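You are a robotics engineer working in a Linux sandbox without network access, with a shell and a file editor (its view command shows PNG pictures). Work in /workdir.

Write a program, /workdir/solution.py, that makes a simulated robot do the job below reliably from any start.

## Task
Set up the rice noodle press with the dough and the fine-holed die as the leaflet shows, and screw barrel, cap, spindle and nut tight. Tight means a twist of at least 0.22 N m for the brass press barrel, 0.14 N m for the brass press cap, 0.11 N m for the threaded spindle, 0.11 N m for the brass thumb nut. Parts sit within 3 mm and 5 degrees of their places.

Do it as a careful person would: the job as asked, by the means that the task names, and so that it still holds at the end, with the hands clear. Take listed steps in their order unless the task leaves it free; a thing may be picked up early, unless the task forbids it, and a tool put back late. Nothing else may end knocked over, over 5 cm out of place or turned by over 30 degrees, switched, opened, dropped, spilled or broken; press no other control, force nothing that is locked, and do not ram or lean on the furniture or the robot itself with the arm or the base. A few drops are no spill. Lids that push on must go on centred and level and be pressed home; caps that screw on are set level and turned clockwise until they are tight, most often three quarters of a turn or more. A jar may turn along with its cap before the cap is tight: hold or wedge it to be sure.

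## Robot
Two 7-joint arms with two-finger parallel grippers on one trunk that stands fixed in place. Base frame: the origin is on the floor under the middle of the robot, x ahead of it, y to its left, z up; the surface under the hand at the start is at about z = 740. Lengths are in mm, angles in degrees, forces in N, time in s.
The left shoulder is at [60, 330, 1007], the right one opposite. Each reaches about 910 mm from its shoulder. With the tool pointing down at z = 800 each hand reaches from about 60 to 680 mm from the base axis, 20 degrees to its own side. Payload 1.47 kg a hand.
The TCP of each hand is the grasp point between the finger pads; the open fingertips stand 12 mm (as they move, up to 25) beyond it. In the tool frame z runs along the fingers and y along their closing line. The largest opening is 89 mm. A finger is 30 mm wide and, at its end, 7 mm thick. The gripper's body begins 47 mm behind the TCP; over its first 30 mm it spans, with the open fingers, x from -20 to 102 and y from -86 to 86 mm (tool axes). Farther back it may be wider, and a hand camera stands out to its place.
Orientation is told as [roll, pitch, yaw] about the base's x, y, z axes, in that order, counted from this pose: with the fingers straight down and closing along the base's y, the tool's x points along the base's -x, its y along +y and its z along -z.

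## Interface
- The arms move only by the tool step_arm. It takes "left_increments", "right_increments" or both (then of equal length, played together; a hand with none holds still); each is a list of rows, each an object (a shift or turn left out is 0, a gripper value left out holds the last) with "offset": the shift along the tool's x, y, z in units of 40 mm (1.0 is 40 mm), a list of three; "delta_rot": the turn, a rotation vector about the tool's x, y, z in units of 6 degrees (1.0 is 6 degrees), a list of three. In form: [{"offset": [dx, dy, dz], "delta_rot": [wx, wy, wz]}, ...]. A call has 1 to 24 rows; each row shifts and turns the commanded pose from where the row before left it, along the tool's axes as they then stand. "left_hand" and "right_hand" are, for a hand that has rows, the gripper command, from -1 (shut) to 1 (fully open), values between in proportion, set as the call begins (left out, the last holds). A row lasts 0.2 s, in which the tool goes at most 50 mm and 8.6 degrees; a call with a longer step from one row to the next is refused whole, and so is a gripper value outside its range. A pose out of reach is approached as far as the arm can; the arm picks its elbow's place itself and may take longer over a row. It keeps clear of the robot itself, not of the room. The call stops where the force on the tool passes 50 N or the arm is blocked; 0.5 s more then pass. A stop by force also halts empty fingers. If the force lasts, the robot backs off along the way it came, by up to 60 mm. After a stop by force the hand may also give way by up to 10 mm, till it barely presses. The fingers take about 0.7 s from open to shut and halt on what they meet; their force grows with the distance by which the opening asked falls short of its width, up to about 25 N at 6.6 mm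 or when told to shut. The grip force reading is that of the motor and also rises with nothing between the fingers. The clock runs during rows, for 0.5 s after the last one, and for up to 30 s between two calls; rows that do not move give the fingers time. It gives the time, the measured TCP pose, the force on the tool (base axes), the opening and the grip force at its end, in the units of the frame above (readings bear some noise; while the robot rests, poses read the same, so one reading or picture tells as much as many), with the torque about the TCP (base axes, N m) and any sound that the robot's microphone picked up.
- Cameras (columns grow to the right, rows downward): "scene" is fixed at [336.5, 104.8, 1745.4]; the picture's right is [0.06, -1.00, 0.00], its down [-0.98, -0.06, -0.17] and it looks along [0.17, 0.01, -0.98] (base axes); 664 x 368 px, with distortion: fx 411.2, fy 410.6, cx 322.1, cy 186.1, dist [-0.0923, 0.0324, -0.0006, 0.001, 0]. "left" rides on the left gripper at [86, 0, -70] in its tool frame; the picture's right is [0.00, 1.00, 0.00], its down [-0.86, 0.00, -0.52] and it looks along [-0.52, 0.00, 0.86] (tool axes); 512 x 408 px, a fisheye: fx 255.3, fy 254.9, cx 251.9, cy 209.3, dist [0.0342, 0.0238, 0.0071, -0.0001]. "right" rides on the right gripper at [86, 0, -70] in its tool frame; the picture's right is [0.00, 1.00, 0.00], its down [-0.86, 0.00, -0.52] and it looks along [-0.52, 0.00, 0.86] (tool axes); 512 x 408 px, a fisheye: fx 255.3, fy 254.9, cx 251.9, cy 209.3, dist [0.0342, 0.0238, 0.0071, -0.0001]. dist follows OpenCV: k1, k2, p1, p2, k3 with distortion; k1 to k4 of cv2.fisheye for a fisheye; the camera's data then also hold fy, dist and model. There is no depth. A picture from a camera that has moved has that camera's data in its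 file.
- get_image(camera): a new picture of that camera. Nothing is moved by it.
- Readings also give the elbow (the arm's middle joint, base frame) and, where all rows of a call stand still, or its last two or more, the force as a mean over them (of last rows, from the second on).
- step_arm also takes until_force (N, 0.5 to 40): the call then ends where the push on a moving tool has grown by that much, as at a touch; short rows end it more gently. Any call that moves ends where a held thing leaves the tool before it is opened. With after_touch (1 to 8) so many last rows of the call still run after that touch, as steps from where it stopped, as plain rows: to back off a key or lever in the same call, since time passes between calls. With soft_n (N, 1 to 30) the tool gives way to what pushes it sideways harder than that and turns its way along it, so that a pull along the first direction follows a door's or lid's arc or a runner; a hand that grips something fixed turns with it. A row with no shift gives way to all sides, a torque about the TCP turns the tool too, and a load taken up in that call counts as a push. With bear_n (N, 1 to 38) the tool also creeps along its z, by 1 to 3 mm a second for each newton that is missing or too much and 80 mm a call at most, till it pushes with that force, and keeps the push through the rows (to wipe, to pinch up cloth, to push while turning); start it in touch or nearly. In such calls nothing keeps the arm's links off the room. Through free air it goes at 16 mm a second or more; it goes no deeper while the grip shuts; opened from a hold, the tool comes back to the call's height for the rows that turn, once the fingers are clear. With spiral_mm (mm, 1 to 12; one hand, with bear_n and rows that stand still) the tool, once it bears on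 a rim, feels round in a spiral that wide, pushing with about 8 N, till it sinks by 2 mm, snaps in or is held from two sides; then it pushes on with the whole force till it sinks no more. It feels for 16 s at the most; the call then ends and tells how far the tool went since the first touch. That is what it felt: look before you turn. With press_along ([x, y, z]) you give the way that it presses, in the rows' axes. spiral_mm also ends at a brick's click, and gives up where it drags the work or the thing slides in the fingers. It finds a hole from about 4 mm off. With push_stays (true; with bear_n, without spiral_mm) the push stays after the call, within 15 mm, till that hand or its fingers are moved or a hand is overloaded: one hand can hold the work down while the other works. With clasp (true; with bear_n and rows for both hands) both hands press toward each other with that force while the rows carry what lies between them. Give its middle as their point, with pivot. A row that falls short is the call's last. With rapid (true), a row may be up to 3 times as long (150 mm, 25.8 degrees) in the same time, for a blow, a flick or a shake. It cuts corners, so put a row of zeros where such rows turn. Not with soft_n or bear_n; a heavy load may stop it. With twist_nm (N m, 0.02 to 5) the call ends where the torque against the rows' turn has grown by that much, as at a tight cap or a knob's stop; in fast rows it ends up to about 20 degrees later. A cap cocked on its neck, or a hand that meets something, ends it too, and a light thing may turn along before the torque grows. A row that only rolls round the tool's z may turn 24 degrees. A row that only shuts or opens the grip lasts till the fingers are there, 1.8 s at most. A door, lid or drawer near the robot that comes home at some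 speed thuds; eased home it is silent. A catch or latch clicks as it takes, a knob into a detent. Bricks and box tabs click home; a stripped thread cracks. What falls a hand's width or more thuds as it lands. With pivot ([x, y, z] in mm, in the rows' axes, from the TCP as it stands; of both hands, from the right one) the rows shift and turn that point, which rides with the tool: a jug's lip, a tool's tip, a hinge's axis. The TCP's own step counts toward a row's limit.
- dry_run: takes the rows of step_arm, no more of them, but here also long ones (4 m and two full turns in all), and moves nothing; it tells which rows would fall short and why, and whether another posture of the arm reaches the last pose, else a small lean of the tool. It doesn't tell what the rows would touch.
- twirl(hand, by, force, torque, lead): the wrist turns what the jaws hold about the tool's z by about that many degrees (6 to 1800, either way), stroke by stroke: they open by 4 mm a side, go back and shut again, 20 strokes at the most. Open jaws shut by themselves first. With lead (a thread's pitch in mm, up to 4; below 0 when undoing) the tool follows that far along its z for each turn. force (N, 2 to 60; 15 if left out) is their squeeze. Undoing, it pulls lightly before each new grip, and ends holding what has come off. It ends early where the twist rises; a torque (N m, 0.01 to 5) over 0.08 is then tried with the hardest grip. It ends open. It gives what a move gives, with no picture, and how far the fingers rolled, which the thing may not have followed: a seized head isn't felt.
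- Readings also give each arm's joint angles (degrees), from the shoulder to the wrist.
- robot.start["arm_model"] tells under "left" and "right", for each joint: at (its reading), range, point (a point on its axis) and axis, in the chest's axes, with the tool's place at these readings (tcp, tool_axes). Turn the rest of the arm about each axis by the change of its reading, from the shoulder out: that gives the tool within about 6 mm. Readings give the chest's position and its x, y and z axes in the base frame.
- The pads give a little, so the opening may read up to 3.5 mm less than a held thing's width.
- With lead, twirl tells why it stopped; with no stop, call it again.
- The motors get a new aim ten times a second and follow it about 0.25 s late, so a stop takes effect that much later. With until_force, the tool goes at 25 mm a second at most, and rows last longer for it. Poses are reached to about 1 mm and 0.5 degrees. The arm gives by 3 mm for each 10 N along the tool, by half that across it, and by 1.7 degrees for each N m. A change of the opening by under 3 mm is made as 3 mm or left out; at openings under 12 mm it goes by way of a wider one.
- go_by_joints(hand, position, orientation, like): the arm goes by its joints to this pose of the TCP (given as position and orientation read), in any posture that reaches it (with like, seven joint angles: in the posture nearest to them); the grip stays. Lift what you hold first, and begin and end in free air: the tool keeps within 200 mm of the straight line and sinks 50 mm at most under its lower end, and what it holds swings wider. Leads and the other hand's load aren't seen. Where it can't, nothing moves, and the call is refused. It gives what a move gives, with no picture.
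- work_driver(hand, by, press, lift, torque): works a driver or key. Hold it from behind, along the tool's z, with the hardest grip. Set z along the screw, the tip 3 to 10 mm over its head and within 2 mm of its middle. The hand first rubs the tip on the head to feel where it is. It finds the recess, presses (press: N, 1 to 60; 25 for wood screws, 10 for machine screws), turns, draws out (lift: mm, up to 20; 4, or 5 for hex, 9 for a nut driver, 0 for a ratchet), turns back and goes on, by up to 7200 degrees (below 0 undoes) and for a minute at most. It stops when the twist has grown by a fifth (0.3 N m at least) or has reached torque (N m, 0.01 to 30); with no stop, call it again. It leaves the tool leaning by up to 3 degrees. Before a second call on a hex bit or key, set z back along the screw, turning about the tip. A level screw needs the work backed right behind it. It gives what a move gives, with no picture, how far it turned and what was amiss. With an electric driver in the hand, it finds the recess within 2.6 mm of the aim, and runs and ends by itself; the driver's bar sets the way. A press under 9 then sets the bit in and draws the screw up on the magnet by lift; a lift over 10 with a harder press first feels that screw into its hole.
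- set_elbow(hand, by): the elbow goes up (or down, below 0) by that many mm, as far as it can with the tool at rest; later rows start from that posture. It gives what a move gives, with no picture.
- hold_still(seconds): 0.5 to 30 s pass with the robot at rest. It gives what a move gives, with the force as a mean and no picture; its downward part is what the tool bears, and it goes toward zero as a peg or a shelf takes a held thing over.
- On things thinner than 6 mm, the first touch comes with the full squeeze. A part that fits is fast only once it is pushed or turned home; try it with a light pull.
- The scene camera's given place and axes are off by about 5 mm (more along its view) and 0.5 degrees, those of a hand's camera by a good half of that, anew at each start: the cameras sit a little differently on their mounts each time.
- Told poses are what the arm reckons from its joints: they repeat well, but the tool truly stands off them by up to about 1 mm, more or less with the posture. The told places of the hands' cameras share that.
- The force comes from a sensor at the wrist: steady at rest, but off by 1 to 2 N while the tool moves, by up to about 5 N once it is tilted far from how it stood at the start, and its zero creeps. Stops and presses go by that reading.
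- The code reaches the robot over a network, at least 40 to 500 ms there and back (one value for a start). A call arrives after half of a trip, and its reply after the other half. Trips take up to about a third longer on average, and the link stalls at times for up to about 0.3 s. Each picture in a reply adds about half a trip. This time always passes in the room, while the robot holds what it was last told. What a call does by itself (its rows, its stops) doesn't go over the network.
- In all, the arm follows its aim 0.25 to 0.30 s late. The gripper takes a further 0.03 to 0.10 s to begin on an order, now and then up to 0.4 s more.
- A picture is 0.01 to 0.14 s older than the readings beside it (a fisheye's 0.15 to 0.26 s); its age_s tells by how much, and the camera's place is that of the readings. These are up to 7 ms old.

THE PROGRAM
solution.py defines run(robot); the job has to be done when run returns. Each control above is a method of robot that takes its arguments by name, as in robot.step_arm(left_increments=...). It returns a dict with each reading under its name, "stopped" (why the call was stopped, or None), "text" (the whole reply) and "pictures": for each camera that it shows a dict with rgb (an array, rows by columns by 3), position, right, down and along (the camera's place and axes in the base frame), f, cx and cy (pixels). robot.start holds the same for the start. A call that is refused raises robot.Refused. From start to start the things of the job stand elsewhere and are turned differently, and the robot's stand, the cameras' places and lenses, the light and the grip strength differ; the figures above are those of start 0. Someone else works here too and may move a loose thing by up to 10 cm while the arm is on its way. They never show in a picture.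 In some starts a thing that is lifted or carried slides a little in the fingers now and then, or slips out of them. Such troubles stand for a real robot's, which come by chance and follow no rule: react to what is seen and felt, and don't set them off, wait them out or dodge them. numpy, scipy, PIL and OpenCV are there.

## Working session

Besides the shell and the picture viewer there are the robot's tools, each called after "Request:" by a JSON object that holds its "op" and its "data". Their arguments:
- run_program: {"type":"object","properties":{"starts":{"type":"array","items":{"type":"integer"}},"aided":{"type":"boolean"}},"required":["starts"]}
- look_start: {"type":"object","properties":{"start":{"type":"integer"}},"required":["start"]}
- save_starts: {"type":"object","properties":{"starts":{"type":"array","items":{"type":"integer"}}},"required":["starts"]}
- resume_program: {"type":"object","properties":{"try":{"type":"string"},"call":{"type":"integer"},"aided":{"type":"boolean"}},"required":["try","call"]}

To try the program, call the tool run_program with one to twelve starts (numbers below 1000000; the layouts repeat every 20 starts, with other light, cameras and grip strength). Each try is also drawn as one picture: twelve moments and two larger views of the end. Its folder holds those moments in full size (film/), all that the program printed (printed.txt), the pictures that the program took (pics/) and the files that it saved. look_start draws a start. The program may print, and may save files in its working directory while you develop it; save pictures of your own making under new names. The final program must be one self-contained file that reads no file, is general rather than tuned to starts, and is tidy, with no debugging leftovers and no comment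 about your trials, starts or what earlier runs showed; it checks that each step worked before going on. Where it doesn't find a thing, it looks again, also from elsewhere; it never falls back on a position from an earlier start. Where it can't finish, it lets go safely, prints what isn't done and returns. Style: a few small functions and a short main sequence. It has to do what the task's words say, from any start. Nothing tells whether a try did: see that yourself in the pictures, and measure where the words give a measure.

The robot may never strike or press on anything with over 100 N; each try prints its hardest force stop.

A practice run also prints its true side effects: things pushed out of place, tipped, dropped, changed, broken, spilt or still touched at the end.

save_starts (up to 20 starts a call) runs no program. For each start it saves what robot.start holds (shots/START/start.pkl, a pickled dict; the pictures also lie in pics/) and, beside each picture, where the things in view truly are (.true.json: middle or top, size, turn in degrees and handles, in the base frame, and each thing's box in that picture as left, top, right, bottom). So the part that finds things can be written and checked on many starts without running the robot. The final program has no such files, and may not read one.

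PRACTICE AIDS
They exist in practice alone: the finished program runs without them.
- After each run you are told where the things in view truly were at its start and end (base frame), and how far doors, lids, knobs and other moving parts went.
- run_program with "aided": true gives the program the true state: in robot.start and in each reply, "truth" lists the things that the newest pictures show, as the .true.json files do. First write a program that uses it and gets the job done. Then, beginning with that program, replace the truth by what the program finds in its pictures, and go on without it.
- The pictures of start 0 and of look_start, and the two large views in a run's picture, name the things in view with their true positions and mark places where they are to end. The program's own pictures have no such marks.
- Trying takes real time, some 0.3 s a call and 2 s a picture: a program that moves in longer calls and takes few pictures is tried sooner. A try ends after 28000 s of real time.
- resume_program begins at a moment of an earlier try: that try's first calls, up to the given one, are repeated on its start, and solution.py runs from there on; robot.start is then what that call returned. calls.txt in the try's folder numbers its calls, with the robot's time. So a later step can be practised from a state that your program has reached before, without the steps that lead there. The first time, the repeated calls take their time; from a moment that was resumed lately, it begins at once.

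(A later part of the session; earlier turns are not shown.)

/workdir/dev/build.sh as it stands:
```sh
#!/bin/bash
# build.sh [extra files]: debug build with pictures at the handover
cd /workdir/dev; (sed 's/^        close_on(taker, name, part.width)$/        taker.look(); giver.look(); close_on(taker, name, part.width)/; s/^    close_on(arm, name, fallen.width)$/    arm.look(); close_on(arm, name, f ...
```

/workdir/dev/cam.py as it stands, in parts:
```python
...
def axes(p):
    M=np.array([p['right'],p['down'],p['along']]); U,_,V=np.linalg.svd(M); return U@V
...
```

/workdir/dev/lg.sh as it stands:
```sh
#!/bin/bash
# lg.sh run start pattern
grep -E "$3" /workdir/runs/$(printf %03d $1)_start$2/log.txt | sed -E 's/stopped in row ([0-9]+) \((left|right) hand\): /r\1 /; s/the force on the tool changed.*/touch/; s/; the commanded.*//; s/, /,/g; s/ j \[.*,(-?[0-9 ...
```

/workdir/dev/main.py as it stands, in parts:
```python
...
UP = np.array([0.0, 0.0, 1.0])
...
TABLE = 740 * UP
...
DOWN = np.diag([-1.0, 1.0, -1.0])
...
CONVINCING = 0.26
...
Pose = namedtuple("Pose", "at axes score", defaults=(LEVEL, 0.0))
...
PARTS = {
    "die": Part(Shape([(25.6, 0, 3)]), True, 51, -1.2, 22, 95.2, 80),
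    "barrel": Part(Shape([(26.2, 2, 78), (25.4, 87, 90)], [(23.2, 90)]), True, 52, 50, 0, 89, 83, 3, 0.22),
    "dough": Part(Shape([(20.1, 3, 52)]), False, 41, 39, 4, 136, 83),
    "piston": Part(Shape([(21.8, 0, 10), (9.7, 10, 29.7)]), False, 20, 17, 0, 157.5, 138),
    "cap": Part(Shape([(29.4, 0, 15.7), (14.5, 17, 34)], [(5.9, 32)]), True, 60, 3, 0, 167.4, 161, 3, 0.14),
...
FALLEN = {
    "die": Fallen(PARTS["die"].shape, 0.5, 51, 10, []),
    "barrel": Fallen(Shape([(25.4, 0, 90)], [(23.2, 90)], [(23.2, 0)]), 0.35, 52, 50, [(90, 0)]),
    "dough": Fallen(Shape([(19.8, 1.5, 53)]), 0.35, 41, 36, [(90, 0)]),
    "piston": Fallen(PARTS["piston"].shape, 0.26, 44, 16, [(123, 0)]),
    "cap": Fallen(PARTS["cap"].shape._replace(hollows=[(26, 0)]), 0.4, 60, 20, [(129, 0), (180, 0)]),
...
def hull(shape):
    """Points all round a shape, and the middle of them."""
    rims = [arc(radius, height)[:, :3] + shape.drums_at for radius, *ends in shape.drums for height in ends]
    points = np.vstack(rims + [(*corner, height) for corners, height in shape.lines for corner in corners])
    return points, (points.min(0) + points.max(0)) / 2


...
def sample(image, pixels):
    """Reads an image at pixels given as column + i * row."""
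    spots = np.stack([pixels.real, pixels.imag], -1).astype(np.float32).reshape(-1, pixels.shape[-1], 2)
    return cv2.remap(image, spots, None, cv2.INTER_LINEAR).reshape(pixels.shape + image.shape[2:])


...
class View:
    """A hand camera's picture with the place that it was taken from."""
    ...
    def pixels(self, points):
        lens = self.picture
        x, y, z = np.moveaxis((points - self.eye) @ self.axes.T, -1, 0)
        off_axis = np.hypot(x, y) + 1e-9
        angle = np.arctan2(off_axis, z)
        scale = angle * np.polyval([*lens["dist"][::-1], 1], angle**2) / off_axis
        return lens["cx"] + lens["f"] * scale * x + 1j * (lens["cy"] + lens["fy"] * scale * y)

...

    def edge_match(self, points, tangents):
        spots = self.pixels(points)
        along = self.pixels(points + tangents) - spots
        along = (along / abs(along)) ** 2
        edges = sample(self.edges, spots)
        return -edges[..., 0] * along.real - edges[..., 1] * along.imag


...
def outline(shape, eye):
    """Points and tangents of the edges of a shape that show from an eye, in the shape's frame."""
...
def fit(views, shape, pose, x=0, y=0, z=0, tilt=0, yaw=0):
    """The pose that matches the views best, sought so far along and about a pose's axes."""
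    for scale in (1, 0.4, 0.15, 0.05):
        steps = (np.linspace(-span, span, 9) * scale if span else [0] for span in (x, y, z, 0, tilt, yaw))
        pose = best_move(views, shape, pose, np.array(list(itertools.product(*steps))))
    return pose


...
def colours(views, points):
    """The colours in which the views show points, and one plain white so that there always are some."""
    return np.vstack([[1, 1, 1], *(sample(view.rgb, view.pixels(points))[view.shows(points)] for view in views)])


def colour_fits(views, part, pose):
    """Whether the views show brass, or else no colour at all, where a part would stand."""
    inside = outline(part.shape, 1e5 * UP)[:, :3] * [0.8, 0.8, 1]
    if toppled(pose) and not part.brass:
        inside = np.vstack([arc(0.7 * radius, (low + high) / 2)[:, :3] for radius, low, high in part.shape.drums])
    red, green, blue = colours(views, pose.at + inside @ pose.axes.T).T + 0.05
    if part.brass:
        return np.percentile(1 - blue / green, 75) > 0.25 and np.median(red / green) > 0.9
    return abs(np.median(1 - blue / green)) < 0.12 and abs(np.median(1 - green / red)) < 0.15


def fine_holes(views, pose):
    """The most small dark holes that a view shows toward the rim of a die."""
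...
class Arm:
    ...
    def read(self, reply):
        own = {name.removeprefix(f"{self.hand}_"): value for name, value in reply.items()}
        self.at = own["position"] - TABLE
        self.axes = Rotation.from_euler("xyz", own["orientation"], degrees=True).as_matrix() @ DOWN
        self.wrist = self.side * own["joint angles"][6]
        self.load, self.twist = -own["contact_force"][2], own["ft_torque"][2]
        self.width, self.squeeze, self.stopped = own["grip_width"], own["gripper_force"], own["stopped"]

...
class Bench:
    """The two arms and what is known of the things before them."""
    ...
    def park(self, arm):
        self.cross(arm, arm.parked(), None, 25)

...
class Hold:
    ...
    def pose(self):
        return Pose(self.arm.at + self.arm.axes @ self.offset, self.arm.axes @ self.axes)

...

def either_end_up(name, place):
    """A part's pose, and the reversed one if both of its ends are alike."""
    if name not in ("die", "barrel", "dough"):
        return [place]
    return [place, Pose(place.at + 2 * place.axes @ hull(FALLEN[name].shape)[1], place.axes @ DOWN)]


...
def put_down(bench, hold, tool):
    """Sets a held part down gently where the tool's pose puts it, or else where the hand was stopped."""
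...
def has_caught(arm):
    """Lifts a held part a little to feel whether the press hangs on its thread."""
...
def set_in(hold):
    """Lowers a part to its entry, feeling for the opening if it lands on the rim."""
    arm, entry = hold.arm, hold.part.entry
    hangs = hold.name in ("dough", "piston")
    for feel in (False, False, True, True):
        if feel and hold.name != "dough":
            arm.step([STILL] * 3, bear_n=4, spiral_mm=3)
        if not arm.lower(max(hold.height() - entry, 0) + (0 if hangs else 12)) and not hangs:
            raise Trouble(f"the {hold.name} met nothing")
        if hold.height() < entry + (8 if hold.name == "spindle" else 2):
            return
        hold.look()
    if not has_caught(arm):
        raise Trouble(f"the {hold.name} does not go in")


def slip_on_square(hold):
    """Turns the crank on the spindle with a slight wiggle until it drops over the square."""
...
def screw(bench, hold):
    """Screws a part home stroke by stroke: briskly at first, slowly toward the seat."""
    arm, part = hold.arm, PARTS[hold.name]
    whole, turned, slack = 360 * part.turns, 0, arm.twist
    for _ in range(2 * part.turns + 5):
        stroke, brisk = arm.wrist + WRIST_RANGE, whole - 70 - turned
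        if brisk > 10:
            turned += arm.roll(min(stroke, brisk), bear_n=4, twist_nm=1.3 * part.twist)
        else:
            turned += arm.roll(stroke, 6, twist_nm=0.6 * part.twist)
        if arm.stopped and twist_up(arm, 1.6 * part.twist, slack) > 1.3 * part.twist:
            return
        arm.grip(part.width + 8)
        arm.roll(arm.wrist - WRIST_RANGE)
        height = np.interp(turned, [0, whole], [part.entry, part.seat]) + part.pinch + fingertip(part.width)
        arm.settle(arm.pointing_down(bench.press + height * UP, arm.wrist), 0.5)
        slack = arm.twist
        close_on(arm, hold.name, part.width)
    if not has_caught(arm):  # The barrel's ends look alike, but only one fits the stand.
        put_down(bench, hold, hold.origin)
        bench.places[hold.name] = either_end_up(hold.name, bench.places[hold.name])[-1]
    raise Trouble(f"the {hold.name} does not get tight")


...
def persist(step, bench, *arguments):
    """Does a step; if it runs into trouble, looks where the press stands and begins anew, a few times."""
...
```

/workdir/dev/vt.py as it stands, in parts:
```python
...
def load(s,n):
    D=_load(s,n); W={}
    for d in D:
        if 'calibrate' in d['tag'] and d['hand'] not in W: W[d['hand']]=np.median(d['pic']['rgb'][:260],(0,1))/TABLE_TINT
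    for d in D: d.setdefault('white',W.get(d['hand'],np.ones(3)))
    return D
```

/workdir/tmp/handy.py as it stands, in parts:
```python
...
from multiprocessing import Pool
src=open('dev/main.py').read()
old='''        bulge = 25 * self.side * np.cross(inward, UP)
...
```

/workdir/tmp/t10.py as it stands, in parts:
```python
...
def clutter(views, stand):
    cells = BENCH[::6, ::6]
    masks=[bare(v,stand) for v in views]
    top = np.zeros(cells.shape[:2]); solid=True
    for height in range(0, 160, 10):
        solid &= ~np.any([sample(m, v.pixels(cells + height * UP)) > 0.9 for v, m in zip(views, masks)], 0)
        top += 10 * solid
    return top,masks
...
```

```bash
cd /workdir && cp dev/main_029.py solution.py; echo contacts; grep -c "leant\|blocked" runs/033_start*/log.txt | grep -v ":0"; echo joints; grep -c go_by_joints runs/033_start*/calls.txt | grep -v ":0"; echo moved; grep -H "put_down>grip" runs/033_start*/log.txt | cut -c1-130
```

```text
contacts
joints
moved
runs/033_start110/log.txt:75 123.9 nut:make_handy>move_to_free_spot>put_down>grip r [516.8, 54.2, 770.1] [0.1, 12.0, -165.1] F [-0
runs/033_start116/log.txt:79 127.7 nut:make_handy>move_to_free_spot>put_down>grip r [570.2, -88.3, 771.2] [0.0, 0.2, 164.8] F [-0.
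runs/033_start116/log.txt:206 328.1 dough:bring_to_press>put_down>grip l [502.0, 185.3, 806.8] [-0.2, 0.0, 135.2] F [-0.3, -0.2, -
runs/033_start121/log.txt:76 121.5 nut:make_handy>move_to_free_spot>put_down>grip l [666.4, 319.8, 767.9] [0.0, 0.1, -180.0] F [0.
runs/033_start21/log.txt:76 128.7 nut:make_handy>move_to_free_spot>put_down>grip l [666.0, 319.2, 771.1] [-0.3, -0.1, -179.8] F [-
runs/033_start21/log.txt:865 1895.0 nut:pick>move_to_free_spot>put_down>grip r [402.0, 104.2, 774.7] [0.0, 0.4, -176.9] F [-0.5, 1
runs/033_start22/log.txt:423 803.0 crank:pick>move_to_free_spot>put_down>grip l [416.3, 33.8, 767.8] [-0.2, 0.1, 178.5] F [-0.1, 0
runs/033_start36/log.txt:77 116.2 nut:make_handy>move_to_free_spot>put_down>grip r [570.2, 128.3, 770.8] [0.0, 0.3, 14.7] F [-0.4,
runs/033_start41/log.txt:76 117.8 nut:make_handy>move_to_free_spot>put_down>grip l [666.4, 320.3, 770.4] [0.3, -0.2, -179.9] F [0.
```

```bash
cd /workdir && f(){ dev/lg.sh "$@" | sed -E 's/ T \[[^]]*\]//; s/ E \[[^]]*\]//; s/ring \[.*known \[[^]]*\]//'; }; f 33 21 '^(40[7-9]|41[0-2]|46[7-9]|47[0-2]|53[3-8]) |LOOK.*nut:(pick>pick_upright |bring|is_seated|pick>hand)' 330; echo; f 33 116 '^(19[3-9]|20[0-6]) ' 330; echo; f 33 22 '^(33[6-9]|340|43[5-9]) ' 330; echo;  f 33 28 '^(33[4-8]) ' 330;  echo; for r in 013 014 016 020 032 033; do echo -n "$r: "; for p in runs/${r}_start*/log.txt; do echo -n "$(grep -v TROUBLE $p | grep -c 'left the tool') "; done; echo; done
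```

```text
407 LOOK 53 nut:pick>pick_upright  TRUE [722.0,345.0,747.0] bottom 0.0 tilt 0 yaw -163.0 rel [ 0.8 -0.5 23.8]
408 707.6 nut:pick>pick_upright>settle>move l [721.4,344.6,771.1] [0.1,-0.1,-105.1] F [0.6,0.2,-0.1] w 42.7 0.0 j7 62
409 708.8 nut:pick>pick_upright>settle l [722.6,344.4,771.2] [0.2,-0.1,-105.0] F [0.0,0.2,0.4] w 42.7 0.0 j7 62
410 710.0 nut:pick>pick_upright>settle l [721.6,344.6,771.4] [-0.3,-0.2,-105.0] F [0.3,0.2,0.2] w 42.7 0.1 j7 62
411 711.4 nut:pick>pick_upright>close_on>grip l [721.6,344.5,771.4] [-0.3,-0.2,-105.0] F [0.2,0.2,0.2] w 24.7 28.1 j7 62
412 714.2 nut:bring_to_press>line_up>travel>move l [682.9,342.8,1096.2] [-0.1,0.0,-105.0] F [0.5,0.3,0.3] w 0.0 18.6 j7 68 !! heard: thud !! r9 the held thing left the tool
467 878.8 nut:pick>pick_upright>look l [678.0,339.5,771.0] [0.0,0.1,-172.0] F [0.5,0.4,0.5] w 43.2 0.1 j7 6
468 LOOK 66 nut:pick>pick_upright  TRUE [678.0,340.0,747.0] bottom 0.0 tilt 0 yaw -104.0 rel [ 0. -0.5 24. ]
469 880.2 nut:pick>pick_upright>settle>move l [677.2,339.8,770.7] [0.0,0.1,-172.0] F [0.5,0.4,0.1] w 43.2 0.1 j7 6
470 881.6 nut:pick>pick_upright>close_on>grip l [677.2,339.9,770.6] [0.0,0.1,-172.0] F [0.5,0.4,0.4] w 24.7 27.6 j7 6
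471 884.3 nut:bring_to_press>line_up>travel>move l [679.2,339.4,1096.4] [0.0,-0.1,-172.0] F [0.8,0.2,0.2] w 24.7 27.9 j7 6
472 885.8 nut:bring_to_press>line_up>travel>move l [637.9,251.3,1095.7] [-0.1,-0.1,-146.1] F [0.4,0.4,0.1] w 0.0 22.9 j7 41 !! heard: thud !! r4 the held thing left the tool
530 LOOK 80 nut:pick>pick_upright  TRUE [693.0,277.0,747.0] bottom 0.0 tilt 180 yaw -159.0 rel [-1.3 0.6 23.8]
533 1058.4 nut:pick>pick_upright>settle l [691.8,277.3,770.7] [0.0,-0.2,-30.0] F [0.9,0.2,0.4] w 42.5 0.0 j7 149
534 1059.6 nut:pick>pick_upright>settle l [692.8,277.4,770.7] [0.0,-0.2,-30.0] F [0.5,0.3,0.4] w 42.5 0.0 j7 149
535 1060.8 nut:pick>pick_upright>settle l [692.8,276.3,770.9] [-0.2,0.2,-30.0] F [0.5,0.2,0.5] w 42.5 0.0 j7 150
536 1062.1 nut:pick>pick_upright>settle l [691.8,277.1,770.8] [0.2,0.2,-30.0] F [0.6,0.6,0.2] w 42.5 0.0 j7 150
537 1063.4 nut:pick>pick_upright>close_on>grip l [691.8,277.1,770.7] [0.1,0.2,-30.0] F [0.8,0.1,0.5] w 24.5 27.6 j7 150
538 1065.7 nut:bring_to_press>line_up>travel>move l [691.4,277.6,1032.3] [0.1,0.2,-29.9] F [0.6,0.1,-0.2] w 0.0 20.4 j7 151 !! heard: thud !! r8 the held thing left the tool
636 LOOK 102 nut:pick>pick_upright  TRUE [775.0,334.0,747.0] bottom 0.0 tilt 180 yaw 179.0 rel [-1.1 0.8 23.8]
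643 LOOK 103 nut:bring_to_press>line_up>look  TRUE [526.0,14.0,1037.0] bottom 290.0 tilt 179 yaw 143.0 rel [-0.1 0.5 24.5]
852 LOOK 116 nut:pick>hand_over>take_crosswise  TRUE [380.0,-31.0,1141.0] bottom 385.0 tilt 88 yaw -180.0 rel [ 0.2 1.6 26.7]
854 LOOK 117 nut:pick>hand_over>take_crosswise  TRUE [380.0,-31.0,1141.0] bottom 385.0 tilt 88 yaw -180.0 rel [ 0.2 0.1 31.1]
880 LOOK 120 nut:pick>pick_upright  TRUE [402.0,105.0,747.0] bottom 0.0 tilt 0 yaw 162.0 rel [ 0.6 -0.2 24.1]
890 LOOK 121 nut:bring_to_press>line_up>look  TRUE [525.0,16.0,1038.0] bottom 290.0 tilt 0 yaw -128.0 rel [ 1.2 -0.4 23.6]
956 LOOK 122 nut:is_seated  TRUE [526.0,15.0,1002.0] bottom 255.0 tilt 0 yaw -148.0 rel [ 0.7 -0.1 83.7]

193 305.0 dough:pick>pick_upright>settle l [501.7,184.5,807.0] [-0.4,0.0,134.7] F [-0.1,-0.3,-0.3] w 58.5 0.1 j7 -24
194 306.1 dough:pick>pick_upright>settle l [502.6,185.2,807.0] [0.1,0.0,134.7] F [-0.1,-0.2,-0.3] w 58.5 0.1 j7 -25
195 307.2 dough:pick>pick_upright>settle l [500.9,185.4,806.9] [0.1,0.0,135.2] F [0.0,-0.2,0.0] w 58.5 0.1 j7 -24
196 308.4 dough:pick>pick_upright>settle l [502.5,185.4,805.9] [0.1,0.0,135.2] F [0.0,-0.2,-0.1] w 58.5 0.1 j7 -24
197 309.8 dough:pick>pick_upright>close_on>grip_softly>grip l [502.5,185.3,806.4] [0.1,0.0,135.2] F [0.0,-0.5,0.7] w 36.3 2.3 j7 -24
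198 310.7 dough:pick>pick_upright>close_on>grip_softly>grip l [502.5,185.3,806.4] [0.1,0.0,135.2] F [0.2,-0.4,0.8] w 36.3 2.1 j7 -24
199 311.7 dough:pick>pick_upright>close_on>grip_softly>grip l [502.5,185.3,806.4] [0.1,0.0,135.2] F [0.2,-0.3,1.0] w 36.3 2.9 j7 -24
200 313.2 dough:bring_to_press>line_up>travel>move l [500.7,184.8,953.1] [-0.3,0.2,135.2] F [-0.3,-0.1,-0.4] w 36.3 2.4 j7 -26 !! r5 the held thing left the tool
201 314.3 dough:bring_to_press>put_down>travel>move l [500.6,185.0,1000.0] [-0.2,0.1,135.2] F [-0.1,-0.2,-1.4] w 36.3 2.6 j7 -27
202 315.3 dough:bring_to_press>put_down>travel>move l [502.8,184.6,1000.6] [-0.2,0.1,135.2] F [-0.1,-0.5,-1.0] w 36.3 2.4 j7 -27
203 322.4 dough:bring_to_press>put_down>travel>move l [501.8,185.4,845.9] [0.3,0.0,134.7] F [-0.2,-0.3,-0.8] w 36.3 2.6 j7 -26
204 323.3 dough:bring_to_press>put_down>settle>move l [502.3,185.5,841.7] [-0.1,0.0,135.2] F [-0.3,-0.2,-0.9] w 36.3 2.3 j7 -25
205 327.0 dough:bring_to_press>put_down>lower>move l [503.5,185.4,806.8] [-0.2,0.0,135.2] F [-0.2,-0.4,0.0] w 36.3 2.5 j7 -24 !! r15 touch
206 328.1 dough:bring_to_press>put_down>grip l [502.0,185.3,806.8] [-0.2,0.0,135.2] F [-0.3,-0.2,-0.1] w 59.1 0.1 j7 -24

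336 LOOK 43 crank:pick>pick_upright  TRUE [442.0,-81.0,765.0] bottom 0.0 tilt 0 yaw -102.0 rel [-34.6 0.3 1.7]
337 547.7 crank:pick>pick_upright>settle>move r [449.8,-47.7,766.2] [0.1,0.3,-102.4] F [-0.3,0.0,0.0] w 42.1 0.1 j7 -34
338 548.9 crank:pick>pick_upright>settle r [448.8,-47.5,766.4] [0.2,0.3,-101.8] F [-0.3,0.1,-0.3] w 42.1 0.0 j7 -34
339 550.6 crank:pick>pick_upright>close_on>grip r [448.5,-47.5,766.5] [-0.1,0.2,-101.8] F [-0.3,0.6,-0.1] w 23.9 28.3 j7 -34
340 552.2 crank:bring_to_press>line_up>travel>move r [448.9,-47.3,894.0] [0.0,0.4,-101.8] F [-0.1,0.2,0.3] w 0.0 22.4 j7 -40 !! r4 the held thing left the tool
435 828.0 crank:pick>pick_upright>settle l [416.0,33.2,766.6] [0.1,0.0,178.0] F [0.0,0.7,0.4] w 42.4 0.0 j7 9
436 829.2 crank:pick>pick_upright>settle l [416.2,34.3,767.0] [0.1,0.0,178.0] F [0.0,0.8,0.4] w 42.4 0.1 j7 9
437 830.4 crank:pick>pick_upright>settle l [416.8,33.8,765.9] [-0.2,0.0,178.3] F [0.0,0.7,0.3] w 42.4 0.0 j7 9
438 831.8 crank:pick>pick_upright>close_on>grip l [416.8,33.9,765.9] [-0.1,0.0,178.3] F [0.0,0.7,0.3] w 23.9 28.1 j7 9
439 833.4 crank:bring_to_press>line_up>travel>move l [416.9,33.8,885.0] [0.0,0.1,178.3] F [-0.1,0.9,0.5] w 0.0 22.6 j7 23 !! r4 the held thing left the tool

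334 537.4 crank:pick>raise_elbow r [550.3,29.3,1049.9] [-0.1,0.0,-142.5] F [-0.2,-0.2,0.4] w 88.8 0.0 j7 2 !! right hand out of reach,approached as far as the arm can: row 1
335 539.9 crank:pick>pick_upright>hover>travel>move r [446.1,-91.3,1050.6] [0.2,-0.3,-82.3] F [0.1,0.1,0.1] w 42.0 0.1 j7 -67
336 551.3 crank:pick>pick_upright>hover>travel>move r [445.9,-90.8,790.9] [-0.2,0.1,-82.2] F [0.0,-0.3,0.3] w 42.0 0.1 j7 -62
337 552.4 crank:pick>pick_upright>hover>look r [445.8,-90.7,790.8] [-0.2,0.1,-82.2] F [-0.1,-0.2,0.4] w 42.0 0.0 j7 -62
338 LOOK 43 crank:pick>pick_upright>hover  TRUE [451.0,-125.0,765.0] bottom 0.0 tilt 0 yaw -82.0 rel [-34.7 0.6 25.7]

013: 0 1 0 1 0 0 1 0 0 1 1 0 
014: 0 0 0 0 0 0 2 0 0 0 0 1 
016: 1 1 0 1 1 0 0 0 4 2 0 0 
020: 2 0 0 0 0 7 0 1 0 0 0 0 
032: 0 1 0 0 0 0 0 1 0 0 0 0 
033: 0 1 0 4 2 0 0 0 0 1 0 1 
```

```bash
cd /workdir && f(){ dev/lg.sh "$@" | sed -E 's/ T \[[^]]*\]//; s/ E \[[^]]*\]//; s/ring \[.*known \[[^]]*\]//'; }; f 33 28 'LOOK.*crank:' 330 | cut -c1-170; f 33 21 '^(62[5-9]|63[0-2]) ' 330; cat > tmp/c28.py <<'E'
import sys,pickle,cv2,numpy as np
sys.path.insert(0,'dev'); from main import *
np.set_printoptions(precision=2,suppress=True)
D=pickle.load(open('runs/033_start28/data.pkl','rb'))
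def view(d):
    p=dict(d['pic']); p['rgb']=cv2.imdecode(p['rgb'],1); return View(p,Pose(d['tcp']-TABLE,d['R']),d['w'],d['mount'],d['white'])
ims=[]
for i,d in enumerate(D):
    if d['tag']=='crank:pick>pick_upright>hover':
        v=view(d); was=Pose(*d['loose']['crank']); part=PARTS['crank']; p=fit([v],part.shape,was,4,4)
        inside = outline(part.shape, 1e5 * UP)[:, :3] * [0.8, 0.8, 1]
        r,g,b=colours([v],p.at+inside@p.axes.T).T+0.05
        print(i,p.at,p.score,colour_fits([v],part,p),np.percentile(1-b/g,[50,75,90]),np.median(r/g)); ims.append(v.picture['rgb'][...,::-1])
cv2.imwrite('tmp/a.png',np.hstack(ims))
E
python tmp/c28.py
```

```text
338 LOOK 43 crank:pick>pick_upright>hover  TRUE [451.0,-125.0,765.0] bottom 0.0 tilt 0 yaw -82.0 rel [-34.7 0.6 25.7]
357 LOOK 48 crank:pick>find_part>fresh_views>look_round  TRUE [451.0,-125.0,765.0] bottom 0.0 tilt 0 yaw -82.0 rel [ 171. -263.6 282.2]
360 LOOK 49 crank:pick>find_part>fresh_views>look_round  TRUE [451.0,-125.0,765.0] bottom 0.0 tilt 0 yaw -82.0 rel [ 0.8 -276.3 286. ]
364 LOOK 50 crank:pick>find_part>fresh_views>look_round  TRUE [451.0,-125.0,765.0] bottom 0.0 tilt 0 yaw -82.0 rel [148.1 6.6 282.8]
367 LOOK 51 crank:pick>find_part>fresh_views>look_round  TRUE [451.0,-125.0,765.0] bottom 0.0 tilt 0 yaw -82.0 rel [-18. 26.9 284.6]
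371 LOOK 52 crank:pick>find_part>spot_fallen>look_closely  TRUE [451.0,-125.0,765.0] bottom 0.0 tilt 0 yaw -82.0 rel [ 151.2 -150.2 334.5]
374 LOOK 53 crank:pick>find_part>spot_fallen>look_closely  TRUE [451.0,-125.0,765.0] bottom 0.0 tilt 0 yaw -82.0 rel [ 35.3 210.8 331.9]
377 LOOK 54 crank:pick>find_part>spot_fallen>look_closely  TRUE [451.0,-125.0,765.0] bottom 0.0 tilt 0 yaw -82.0 rel [-198.9 -76.4 332.1]
382 LOOK 55 crank:pick>find_part>spot_fallen>look_closely  TRUE [451.0,-125.0,765.0] bottom 0.0 tilt 0 yaw -82.0 rel [ -49.6 -171.4 87.8]
387 LOOK 56 crank:pick>find_part>spot_fallen>look_closely  TRUE [451.0,-125.0,765.0] bottom 0.0 tilt 0 yaw -82.0 rel [175.3 36.5 86. ]
392 LOOK 57 crank:pick>find_part>spot_fallen>look_closely  TRUE [451.0,-125.0,765.0] bottom 0.0 tilt 0 yaw -82.0 rel [-118.6 134.3 86.2]
398 LOOK 58 crank:pick>find_part>spot_fallen>look_closely  TRUE [451.0,-125.0,765.0] bottom 0.0 tilt 0 yaw -82.0 rel [ 37.1 -230.1 83.8]
403 LOOK 59 crank:pick>find_part>spot_fallen>look_closely  TRUE [451.0,-125.0,765.0] bottom 0.0 tilt 0 yaw -82.0 rel [217.2 111.4 85.7]
408 LOOK 60 crank:pick>find_part>spot_fallen>look_closely  TRUE [451.0,-125.0,765.0] bottom 0.0 tilt 0 yaw -82.0 rel [-210. 128. 83.5]
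414 LOOK 61 crank:pick>find_part>spot_fallen>look_closely  TRUE [451.0,-125.0,765.0] bottom 0.0 tilt 0 yaw -82.0 rel [ 238.6 -108.7 180.8]
419 LOOK 62 crank:pick>find_part>spot_fallen>look_closely  TRUE [451.0,-125.0,765.0] bottom 0.0 tilt 0 yaw -82.0 rel [ 37.5 246.7 181.4]
424 LOOK 63 crank:pick>find_part>spot_fallen>look_closely  TRUE [451.0,-125.0,765.0] bottom 0.0 tilt 0 yaw -82.0 rel [-217. -177.2 111.6]
432 LOOK 64 crank:pick>pick_upright>hover  TRUE [451.0,-125.0,765.0] bottom 0.0 tilt 0 yaw -82.0 rel [-32.8 0.3 25.6]
436 LOOK 65 crank:pick>pick_upright  TRUE [451.0,-125.0,765.0] bottom 0.0 tilt 0 yaw -82.0 rel [-34. 0.1 1.1]
442 LOOK 66 crank:bring_to_press>line_up>look  TRUE [584.0,92.0,1056.0] bottom 290.0 tilt 0 yaw -5.0 rel [-33.8 0.4 0.5]
460 LOOK 67 crank:is_seated  TRUE [576.0,6.0,1009.0] bottom 244.0 tilt 0 yaw -43.0 rel [-35.7 0.9 76.8]
625 1334.1 nut:pick>raise_elbow r [617.5,-136.7,856.5] [-0.1,-0.2,-27.9] F [-0.3,1.1,-0.5] w 88.8 0.1 j7 -131 !! right hand out of reach,approached as far as the arm can: row 1
626 1336.5 nut:pick>pick_upright>hover>travel>park>move r [616.6,-136.6,1084.9] [-0.1,-0.3,-27.9] F [-0.6,1.2,-0.2] w 88.8 0.0 j7 -131
627 1339.5 nut:pick>pick_upright>hover>travel>park>move r [400.9,-450.6,1089.3] [0.2,0.2,-77.3] F [-0.2,1.1,-0.5] w 88.8 0.0 j7 -117
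628 1342.2 nut:pick>pick_upright>hover>travel>move l [692.0,328.9,1084.4] [-0.2,-0.1,-60.3] F [0.8,-0.3,0.4] w 42.7 0.1 j7 128
629 1355.2 nut:pick>pick_upright>hover>travel>move l [772.7,331.8,824.5] [0.2,0.3,-59.6] F [0.9,-0.2,0.9] w 42.7 0.0 j7 130
630 1357.2 nut:pick>pick_upright>hover>travel>move l [772.6,331.8,795.0] [0.1,0.3,-59.6] F [0.9,-0.3,0.6] w 42.7 0.0 j7 130
631 1358.2 nut:pick>pick_upright>hover>look l [772.7,331.4,795.3] [0.2,0.3,-59.6] F [0.9,-0.4,0.7] w 42.7 0.1 j7 130
632 LOOK 101 nut:pick>pick_upright>hover  TRUE [775.0,334.0,747.0] bottom 0.0 tilt 180 yaw 179.0 rel [ 0.8 3.1 48.3]
43 [446.35 -91.18   0.  ] 0.6868854416292368 False [-0.08  0.22  0.39] 0.9178184899776874
64 [446.54 -91.41   0.  ] 0.688312158131248 True [-0.08  0.31  0.46] 0.919277548454928
```

View /workdir/tmp/a.png

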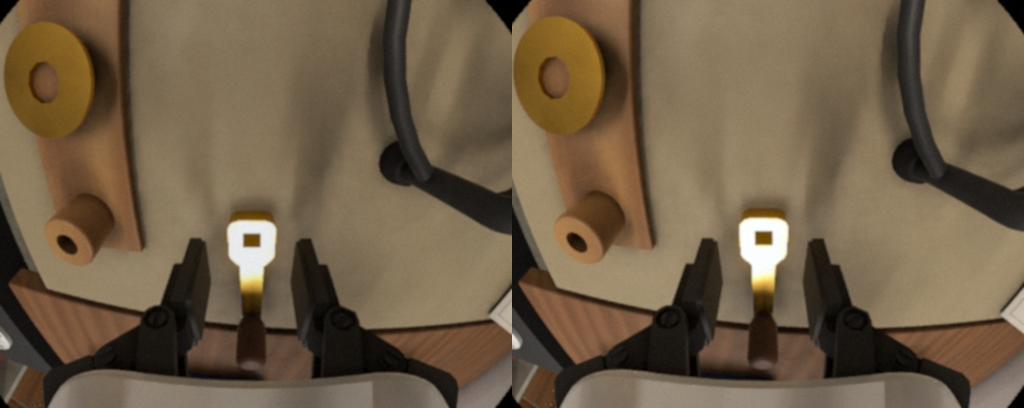

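```bash
cd /workdir && cat > tmp/gl.py <<'E'
import sys,pickle,cv2,glob,numpy as np
sys.path.insert(0,'dev'); from main import *
from multiprocessing import Pool
np.set_printoptions(precision=2,suppress=True)
def view(d):
    p=dict(d['pic']); p['rgb']=cv2.imdecode(p['rgb'],1); return View(p,Pose(d['tcp']-TABLE,d['R']),d['w'],d['mount'],d['white'])
def one(f):
    out=[]
    for i,d in enumerate(pickle.load(open(f,'rb'))):
        n=d['tag'].split(':')[0]
        if d['tag'].endswith('>hover') and PARTS[n].brass and n in d.get('loose',{}) and 'white' in d:
            v=view(d); was=Pose(*d['loose'][n]); part=PARTS[n]
            if was.at[2]>500: return out
            p=fit([v],part.shape,was,4,4)
            if p.score<0.35: continue
            pts=p.at+(outline(part.shape, 1e5 * UP)[:, :3] * [0.8, 0.8, 1])@p.axes.T
            r,g,b=colours([v],pts).T+0.05
            out.append((f[5:-9],i,n,round(p.score,2),round(float(np.percentile(1-b/g,75)),2),round(float(np.median(r/g)),2),int(np.median(sample(v.picture['rgb'],v.pixels(pts)))),int(fine_holes([v],p)) if n=='die' else None))
    return out
with Pool(6) as P: R=sum(P.map(one,sum((glob.glob(f'runs/{r}_start*/data.pkl') for r in ('020','024','027','028','032','033')),[])),[])
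print(len(R))
for r in R:
    if r[4]<0.36 or r[5]<0.93 or r[6]>225 or (r[7] is not None and r[7]<16): print(*r)
E
python tmp/gl.py
```

```text
457
020_start35 18 die 0.78 0.25 0.96 254 41
020_start38 18 die 0.8 0.32 0.98 245 42
020_start39 45 crank 0.74 0.52 0.93 246 None
024_start48 73 crank 0.8 0.5 0.92 255 None
024_start41 102 crank 0.7 0.47 0.97 228 None
024_start49 18 die 0.75 0.55 1.01 232 42
024_start51 97 crank 0.8 0.47 0.97 245 None
027_start59 59 crank 0.71 0.49 0.92 213 None
027_start59 72 crank 0.72 0.54 0.92 226 None
027_start61 91 crank 0.67 0.41 0.97 254 None
027_start71 55 crank 0.76 0.52 0.96 255 None
028_start67 102 crank 0.82 0.51 0.96 251 None
032_start38 18 die 0.81 0.37 0.96 253 42
032_start33 18 die 0.87 0.25 0.97 254 42
032_start115 18 die 0.89 0.4 0.98 239 42
032_start121 52 crank 0.75 0.54 0.97 246 None
032_start109 52 crank 0.74 0.51 0.9 254 None
032_start37 18 die 0.85 0.48 0.94 241 42
033_start28 43 crank 0.69 0.22 0.92 231 None
033_start28 64 crank 0.69 0.31 0.92 250 None
033_start39 43 crank 0.73 0.55 0.93 239 None
033_start41 57 crank 0.69 0.47 0.97 229 None
033_start21 45 crank 0.69 0.47 0.9 230 None
033_start21 47 crank 0.69 0.44 0.92 226 None
033_start21 52 nut 0.67 0.42 0.95 234 None
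033_start121 44 crank 0.74 0.54 0.96 243 None
```

```bash
cd /workdir && cp dev/main.py dev/main_033.py && python - <<'E'
p='dev/main.py'; s=open(p).read()
def rep(a,b):
    global s
    assert s.count(a)==1,a
    s=s.replace(a,b)
rep('''    def edge_match(self, points, tangents):
''','''    def glares(self, points):
        return np.median(sample(self.picture["rgb"], self.pixels(points))) > 210

    def edge_match(self, points, tangents):
''')
rep('''    """Whether the views show brass, or else no colour at all, where a part would stand."""''',
    '''    """Whether the views show brass or its glare, or else no colour at all, where a part would stand."""''')
rep('''    red, green, blue = colours(views, pose.at + inside @ pose.axes.T).T + 0.05
    if part.brass:
        return np.percentile(1 - blue / green, 75) > 0.25 and np.median(red / green) > 0.9
''','''    points = pose.at + inside @ pose.axes.T
    red, green, blue = colours(views, points).T + 0.05
    if part.brass:
        washed_out = pose.score > 2 * CONVINCING and all(view.glares(points) for view in views)
        return washed_out or np.percentile(1 - blue / green, 75) > 0.25 and np.median(red / green) > 0.9
''')
rep('''def either_end_up(name, place):
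    """A part's pose, and the reversed one if both of its ends are alike."""
    if name not in ("die", "barrel", "dough"):
        return [place]
    return [place, Pose(place.at + 2 * place.axes @ hull(FALLEN[name].shape)[1], place.axes @ DOWN)]
''','''def upended(name, place):
    return Pose(place.at + 2 * place.axes @ hull(FALLEN[name].shape)[1], place.axes @ DOWN)


def either_end_up(name, place):
    """A part's pose, and the reversed one if both of its ends are alike."""
    return [place, upended(name, place)] if name in ("die", "barrel", "dough") else [place]
''')
rep('''    if not has_caught(arm):  # The barrel's ends look alike, but only one fits the stand.
        put_down(bench, hold, hold.origin)
        bench.places[hold.name] = either_end_up(hold.name, bench.places[hold.name])[-1]
''','''    if not has_caught(arm):
        put_down(bench, hold, hold.origin)
        if hold.name in ("barrel", "nut"):  # Their ends look alike, but only one takes the thread.
            bench.places[hold.name] = upended(hold.name, bench.places[hold.name])
''')
open(p,'w').write(s)
E
awk 'length>120' dev/main.py; python tmp/c28.py
cat > dev/res21.py <<'E'


def run(robot):
    import pickle
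    D = pickle.load(open('/workdir/runs/033_start21/data.pkl', 'rb'))
    def view(d):
        p = dict(d['pic']); p['rgb'] = cv2.imdecode(p['rgb'], 1); return View(p, Pose(d['tcp'] - TABLE, d['R']), d['w'], d['mount'], d['white'])
    bench, d = Bench(robot), D[101]
    for arm in bench.arms:
        last = [x for x in D[:101] if x['hand'] == arm.hand][-1]; arm.mount, arm.white = last['mount'], last['white']
    bench.press, bench.fitted, bench.places = d['press'], d['fitted'], {k: Pose(*p) for k, p in d['loose'].items()}
    bench.clutter = pickle.load(open('/workdir/runs/033_start21/clutter.pkl', 'rb'))
    bench.first_views = [view(x) for x in D if x['tag'] == ':survey>look_round']
    persist(install, bench, 'nut')
    bench.fitted.append('nut')
    for arm in bench.arms:
        bench.park(arm)
E
dev/build.sh res21.py
```

```text
43 [446.35 -91.18   0.  ] 0.6868854416292368 True [-0.08  0.22  0.39] 0.9178184899776874
64 [446.54 -91.41   0.  ] 0.688312158131248 True [-0.08  0.31  0.46] 0.919277548454928
```

Request:
{"op": "resume_program", "data": {"try": "033_start21", "call": 628, "aided": true}}

```text
start 21: the program crashed; ended at 2969 s after 627 calls; force stops 0; side effects: press nut on the floor; picture: runs/034_start21/film.png
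truly, at the start (base frame, mm): three-legged press stand middle [530.0, 16.0, 787.0], turned -90.0 degrees; fine-holed die middle [327.0, 115.0, 763.0], turned 95.0 degrees; rice dough roll middle [474.0, 167.0, 771.0], turned 112.0 degrees; steel piston middle [665.0, -63.0, 755.0], turned 158.0 degrees; press crank middle [447.0, -124.0, 765.0], turned 89.0 degrees; brass press barrel middle [609.0, 198.0, 785.0], turned 23.0 degrees; brass press cap middle [544.0, -125.0, 757.0], turned 15.0 degrees; threaded spindle middle [340.0, -45.0, 796.0], turned 95.0 degrees; brass thumb nut middle [683.0, 96.0, 747.0], turned 32.0 degrees; tiffin fork middle [406.0, 318.0, 811.0], turned -90.0 degrees; tiffin spoon middle [342.0, 318.0, 811.0], turned -90.0 degrees; small steel saucer middle [474.0, 167.0, 745.0], turned 112.0 degrees; star die middle [321.0, 197.0, 763.0], turned 95.0 degrees; wide-holed die middle [334.0, 33.0, 763.0], turned 95.0 degrees; wooden die board middle [330.0, 79.0, 758.0], turned -85.0 degrees; wooden cutlery block middle [374.0, 320.0, 758.0], turned -90.0 degrees
truly, at the end (base frame, mm): three-legged press stand middle [530.0, 15.0, 787.0], turned -90.0 degrees; press crank middle [556.0, -7.0, 1005.0], turned -38.0 degrees; brass press barrel middle [526.0, 16.0, 868.0], turned 92.0 degrees; brass press cap middle [526.0, 16.0, 918.0], turned -100.0 degrees; threaded spindle middle [526.0, 15.0, 957.0], turned -128.0 degrees; wooden die board middle [330.0, 79.0, 758.0], turned -85.0 degrees; star die middle [321.0, 196.0, 763.0], turned 95.0 degrees; wide-holed die middle [334.0, 31.0, 763.0], turned 94.0 degrees; small steel saucer middle [474.0, 167.0, 745.0], turned 112.0 degrees; tiffin spoon middle [342.0, 318.0, 811.0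], turned -90.0 degrees; wooden cutlery block middle [374.0, 320.0, 758.0], turned -90.0 degrees; tiffin fork middle [406.0, 318.0, 811.0], turned -90.0 degrees; tiffin carrier lid middle [524.0, 310.0, 754.0], turned 90.0 degrees; teal cup lid middle [349.0, 422.0, 746.0], turned 90.0 degrees; folded blue t-shirt middle [389.0, -387.0, 771.0], turned -89.0 degrees; sauce cup middle [434.0, 422.0, 755.0], turned 90.0 degrees
TROUBLE 143 1657.6 nut:screw>put_down>travel stopped in row 2 (left hand): the held thing left the tool; 
TROUBLE 143 1657.6 nut:screw>put_down>height the nut slipped out
TROUBLE 192 1764.4 nut:pick>pick_toppled>close_on the fingers did not close on the nut
TROUBLE 242 1873.2 nut:pick>hand_over>present>travel stopped in row 18 (left hand): the held thing left the tool;
TROUBLE 338 2133.5 nut:pick>pick_upright>hover the nut is not where it seemed to be
TROUBLE 431 2411.3 nut:pick>pick_upright>hover the nut is not where it seemed to be
TROUBLE 532 2696.8 nut:pick>pick_toppled>close_on the fingers did not close on the nut
TROUBLE 627 2968.6 nut:pick>pick_upright>hover the nut is not where it seemed to be
calls 627 time 2968.6 cpu 180
Traceback (most recent call last):
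  File "solution.py", line 1344, in run
    _run(spy)
    ~~~~^^^^^
  File "solution.py", line 1282, in run
    persist(install, bench, 'nut')
    ~~~~~~~^^^^^^^^^^^^^^^^^^^^^^^
  File "solution.py", line 1248, in persist
    return step(bench, *arguments)
  File "solution.py", line 1233, in install
    hold = pick(bench, name)
  File "solution.py", line 1043, in pick
    return pick_upright(bench, name)
  File "solution.py", line 936, in pick_upright
    part, grasp = PARTS[name], hover(bench, name)
                               ~~~~~^^^^^^^^^^^^^
  File "solution.py", line 920, in hover
    raise Trouble(f"the {name} is not where it seemed to be")
<run_path>.Trouble: the nut is not where it seemed to be
```

```bash
cd /workdir && cp dev/main_029.py solution.py; cat runs/034_start21/printed.txt | cut -c1-200
```

```text
TROUBLE 143 1657.6 nut:screw>put_down>travel stopped in row 2 (left hand): the held thing left the tool; 
TROUBLE 143 1657.6 nut:screw>put_down>height the nut slipped out
TROUBLE 192 1764.4 nut:pick>pick_toppled>close_on the fingers did not close on the nut
TROUBLE 242 1873.2 nut:pick>hand_over>present>travel stopped in row 18 (left hand): the held thing left the tool;
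TROUBLE 338 2133.5 nut:pick>pick_upright>hover the nut is not where it seemed to be
TROUBLE 431 2411.3 nut:pick>pick_upright>hover the nut is not where it seemed to be
TROUBLE 532 2696.8 nut:pick>pick_toppled>close_on the fingers did not close on the nut
TROUBLE 627 2968.6 nut:pick>pick_upright>hover the nut is not where it seemed to be
calls 627 time 2968.6 cpu 180
Traceback (most recent call last):
  File "solution.py", line 1344, in run
    _run(spy)
    ~~~~^^^^^
  File "solution.py", line 1282, in run
    persist(install, bench, 'nut')
    ~~~~~~~^^^^^^^^^^^^^^^^^^^^^^^
  File "solution.py", line 1248, in persist
    return step(bench, *arguments)
  File "solution.py", line 1233, in install
    hold = pick(bench, name)
  File "solution.py", line 1043, in pick
    return pick_upright(bench, name)
  File "solution.py", line 936, in pick_upright
    part, grasp = PARTS[name], hover(bench, name)
                               ~~~~~^^^^^^^^^^^^^
  File "solution.py", line 920, in hover
    raise Trouble(f"the {name} is not where it seemed to be")
<run_path>.Trouble: the nut is not where it seemed to be
```

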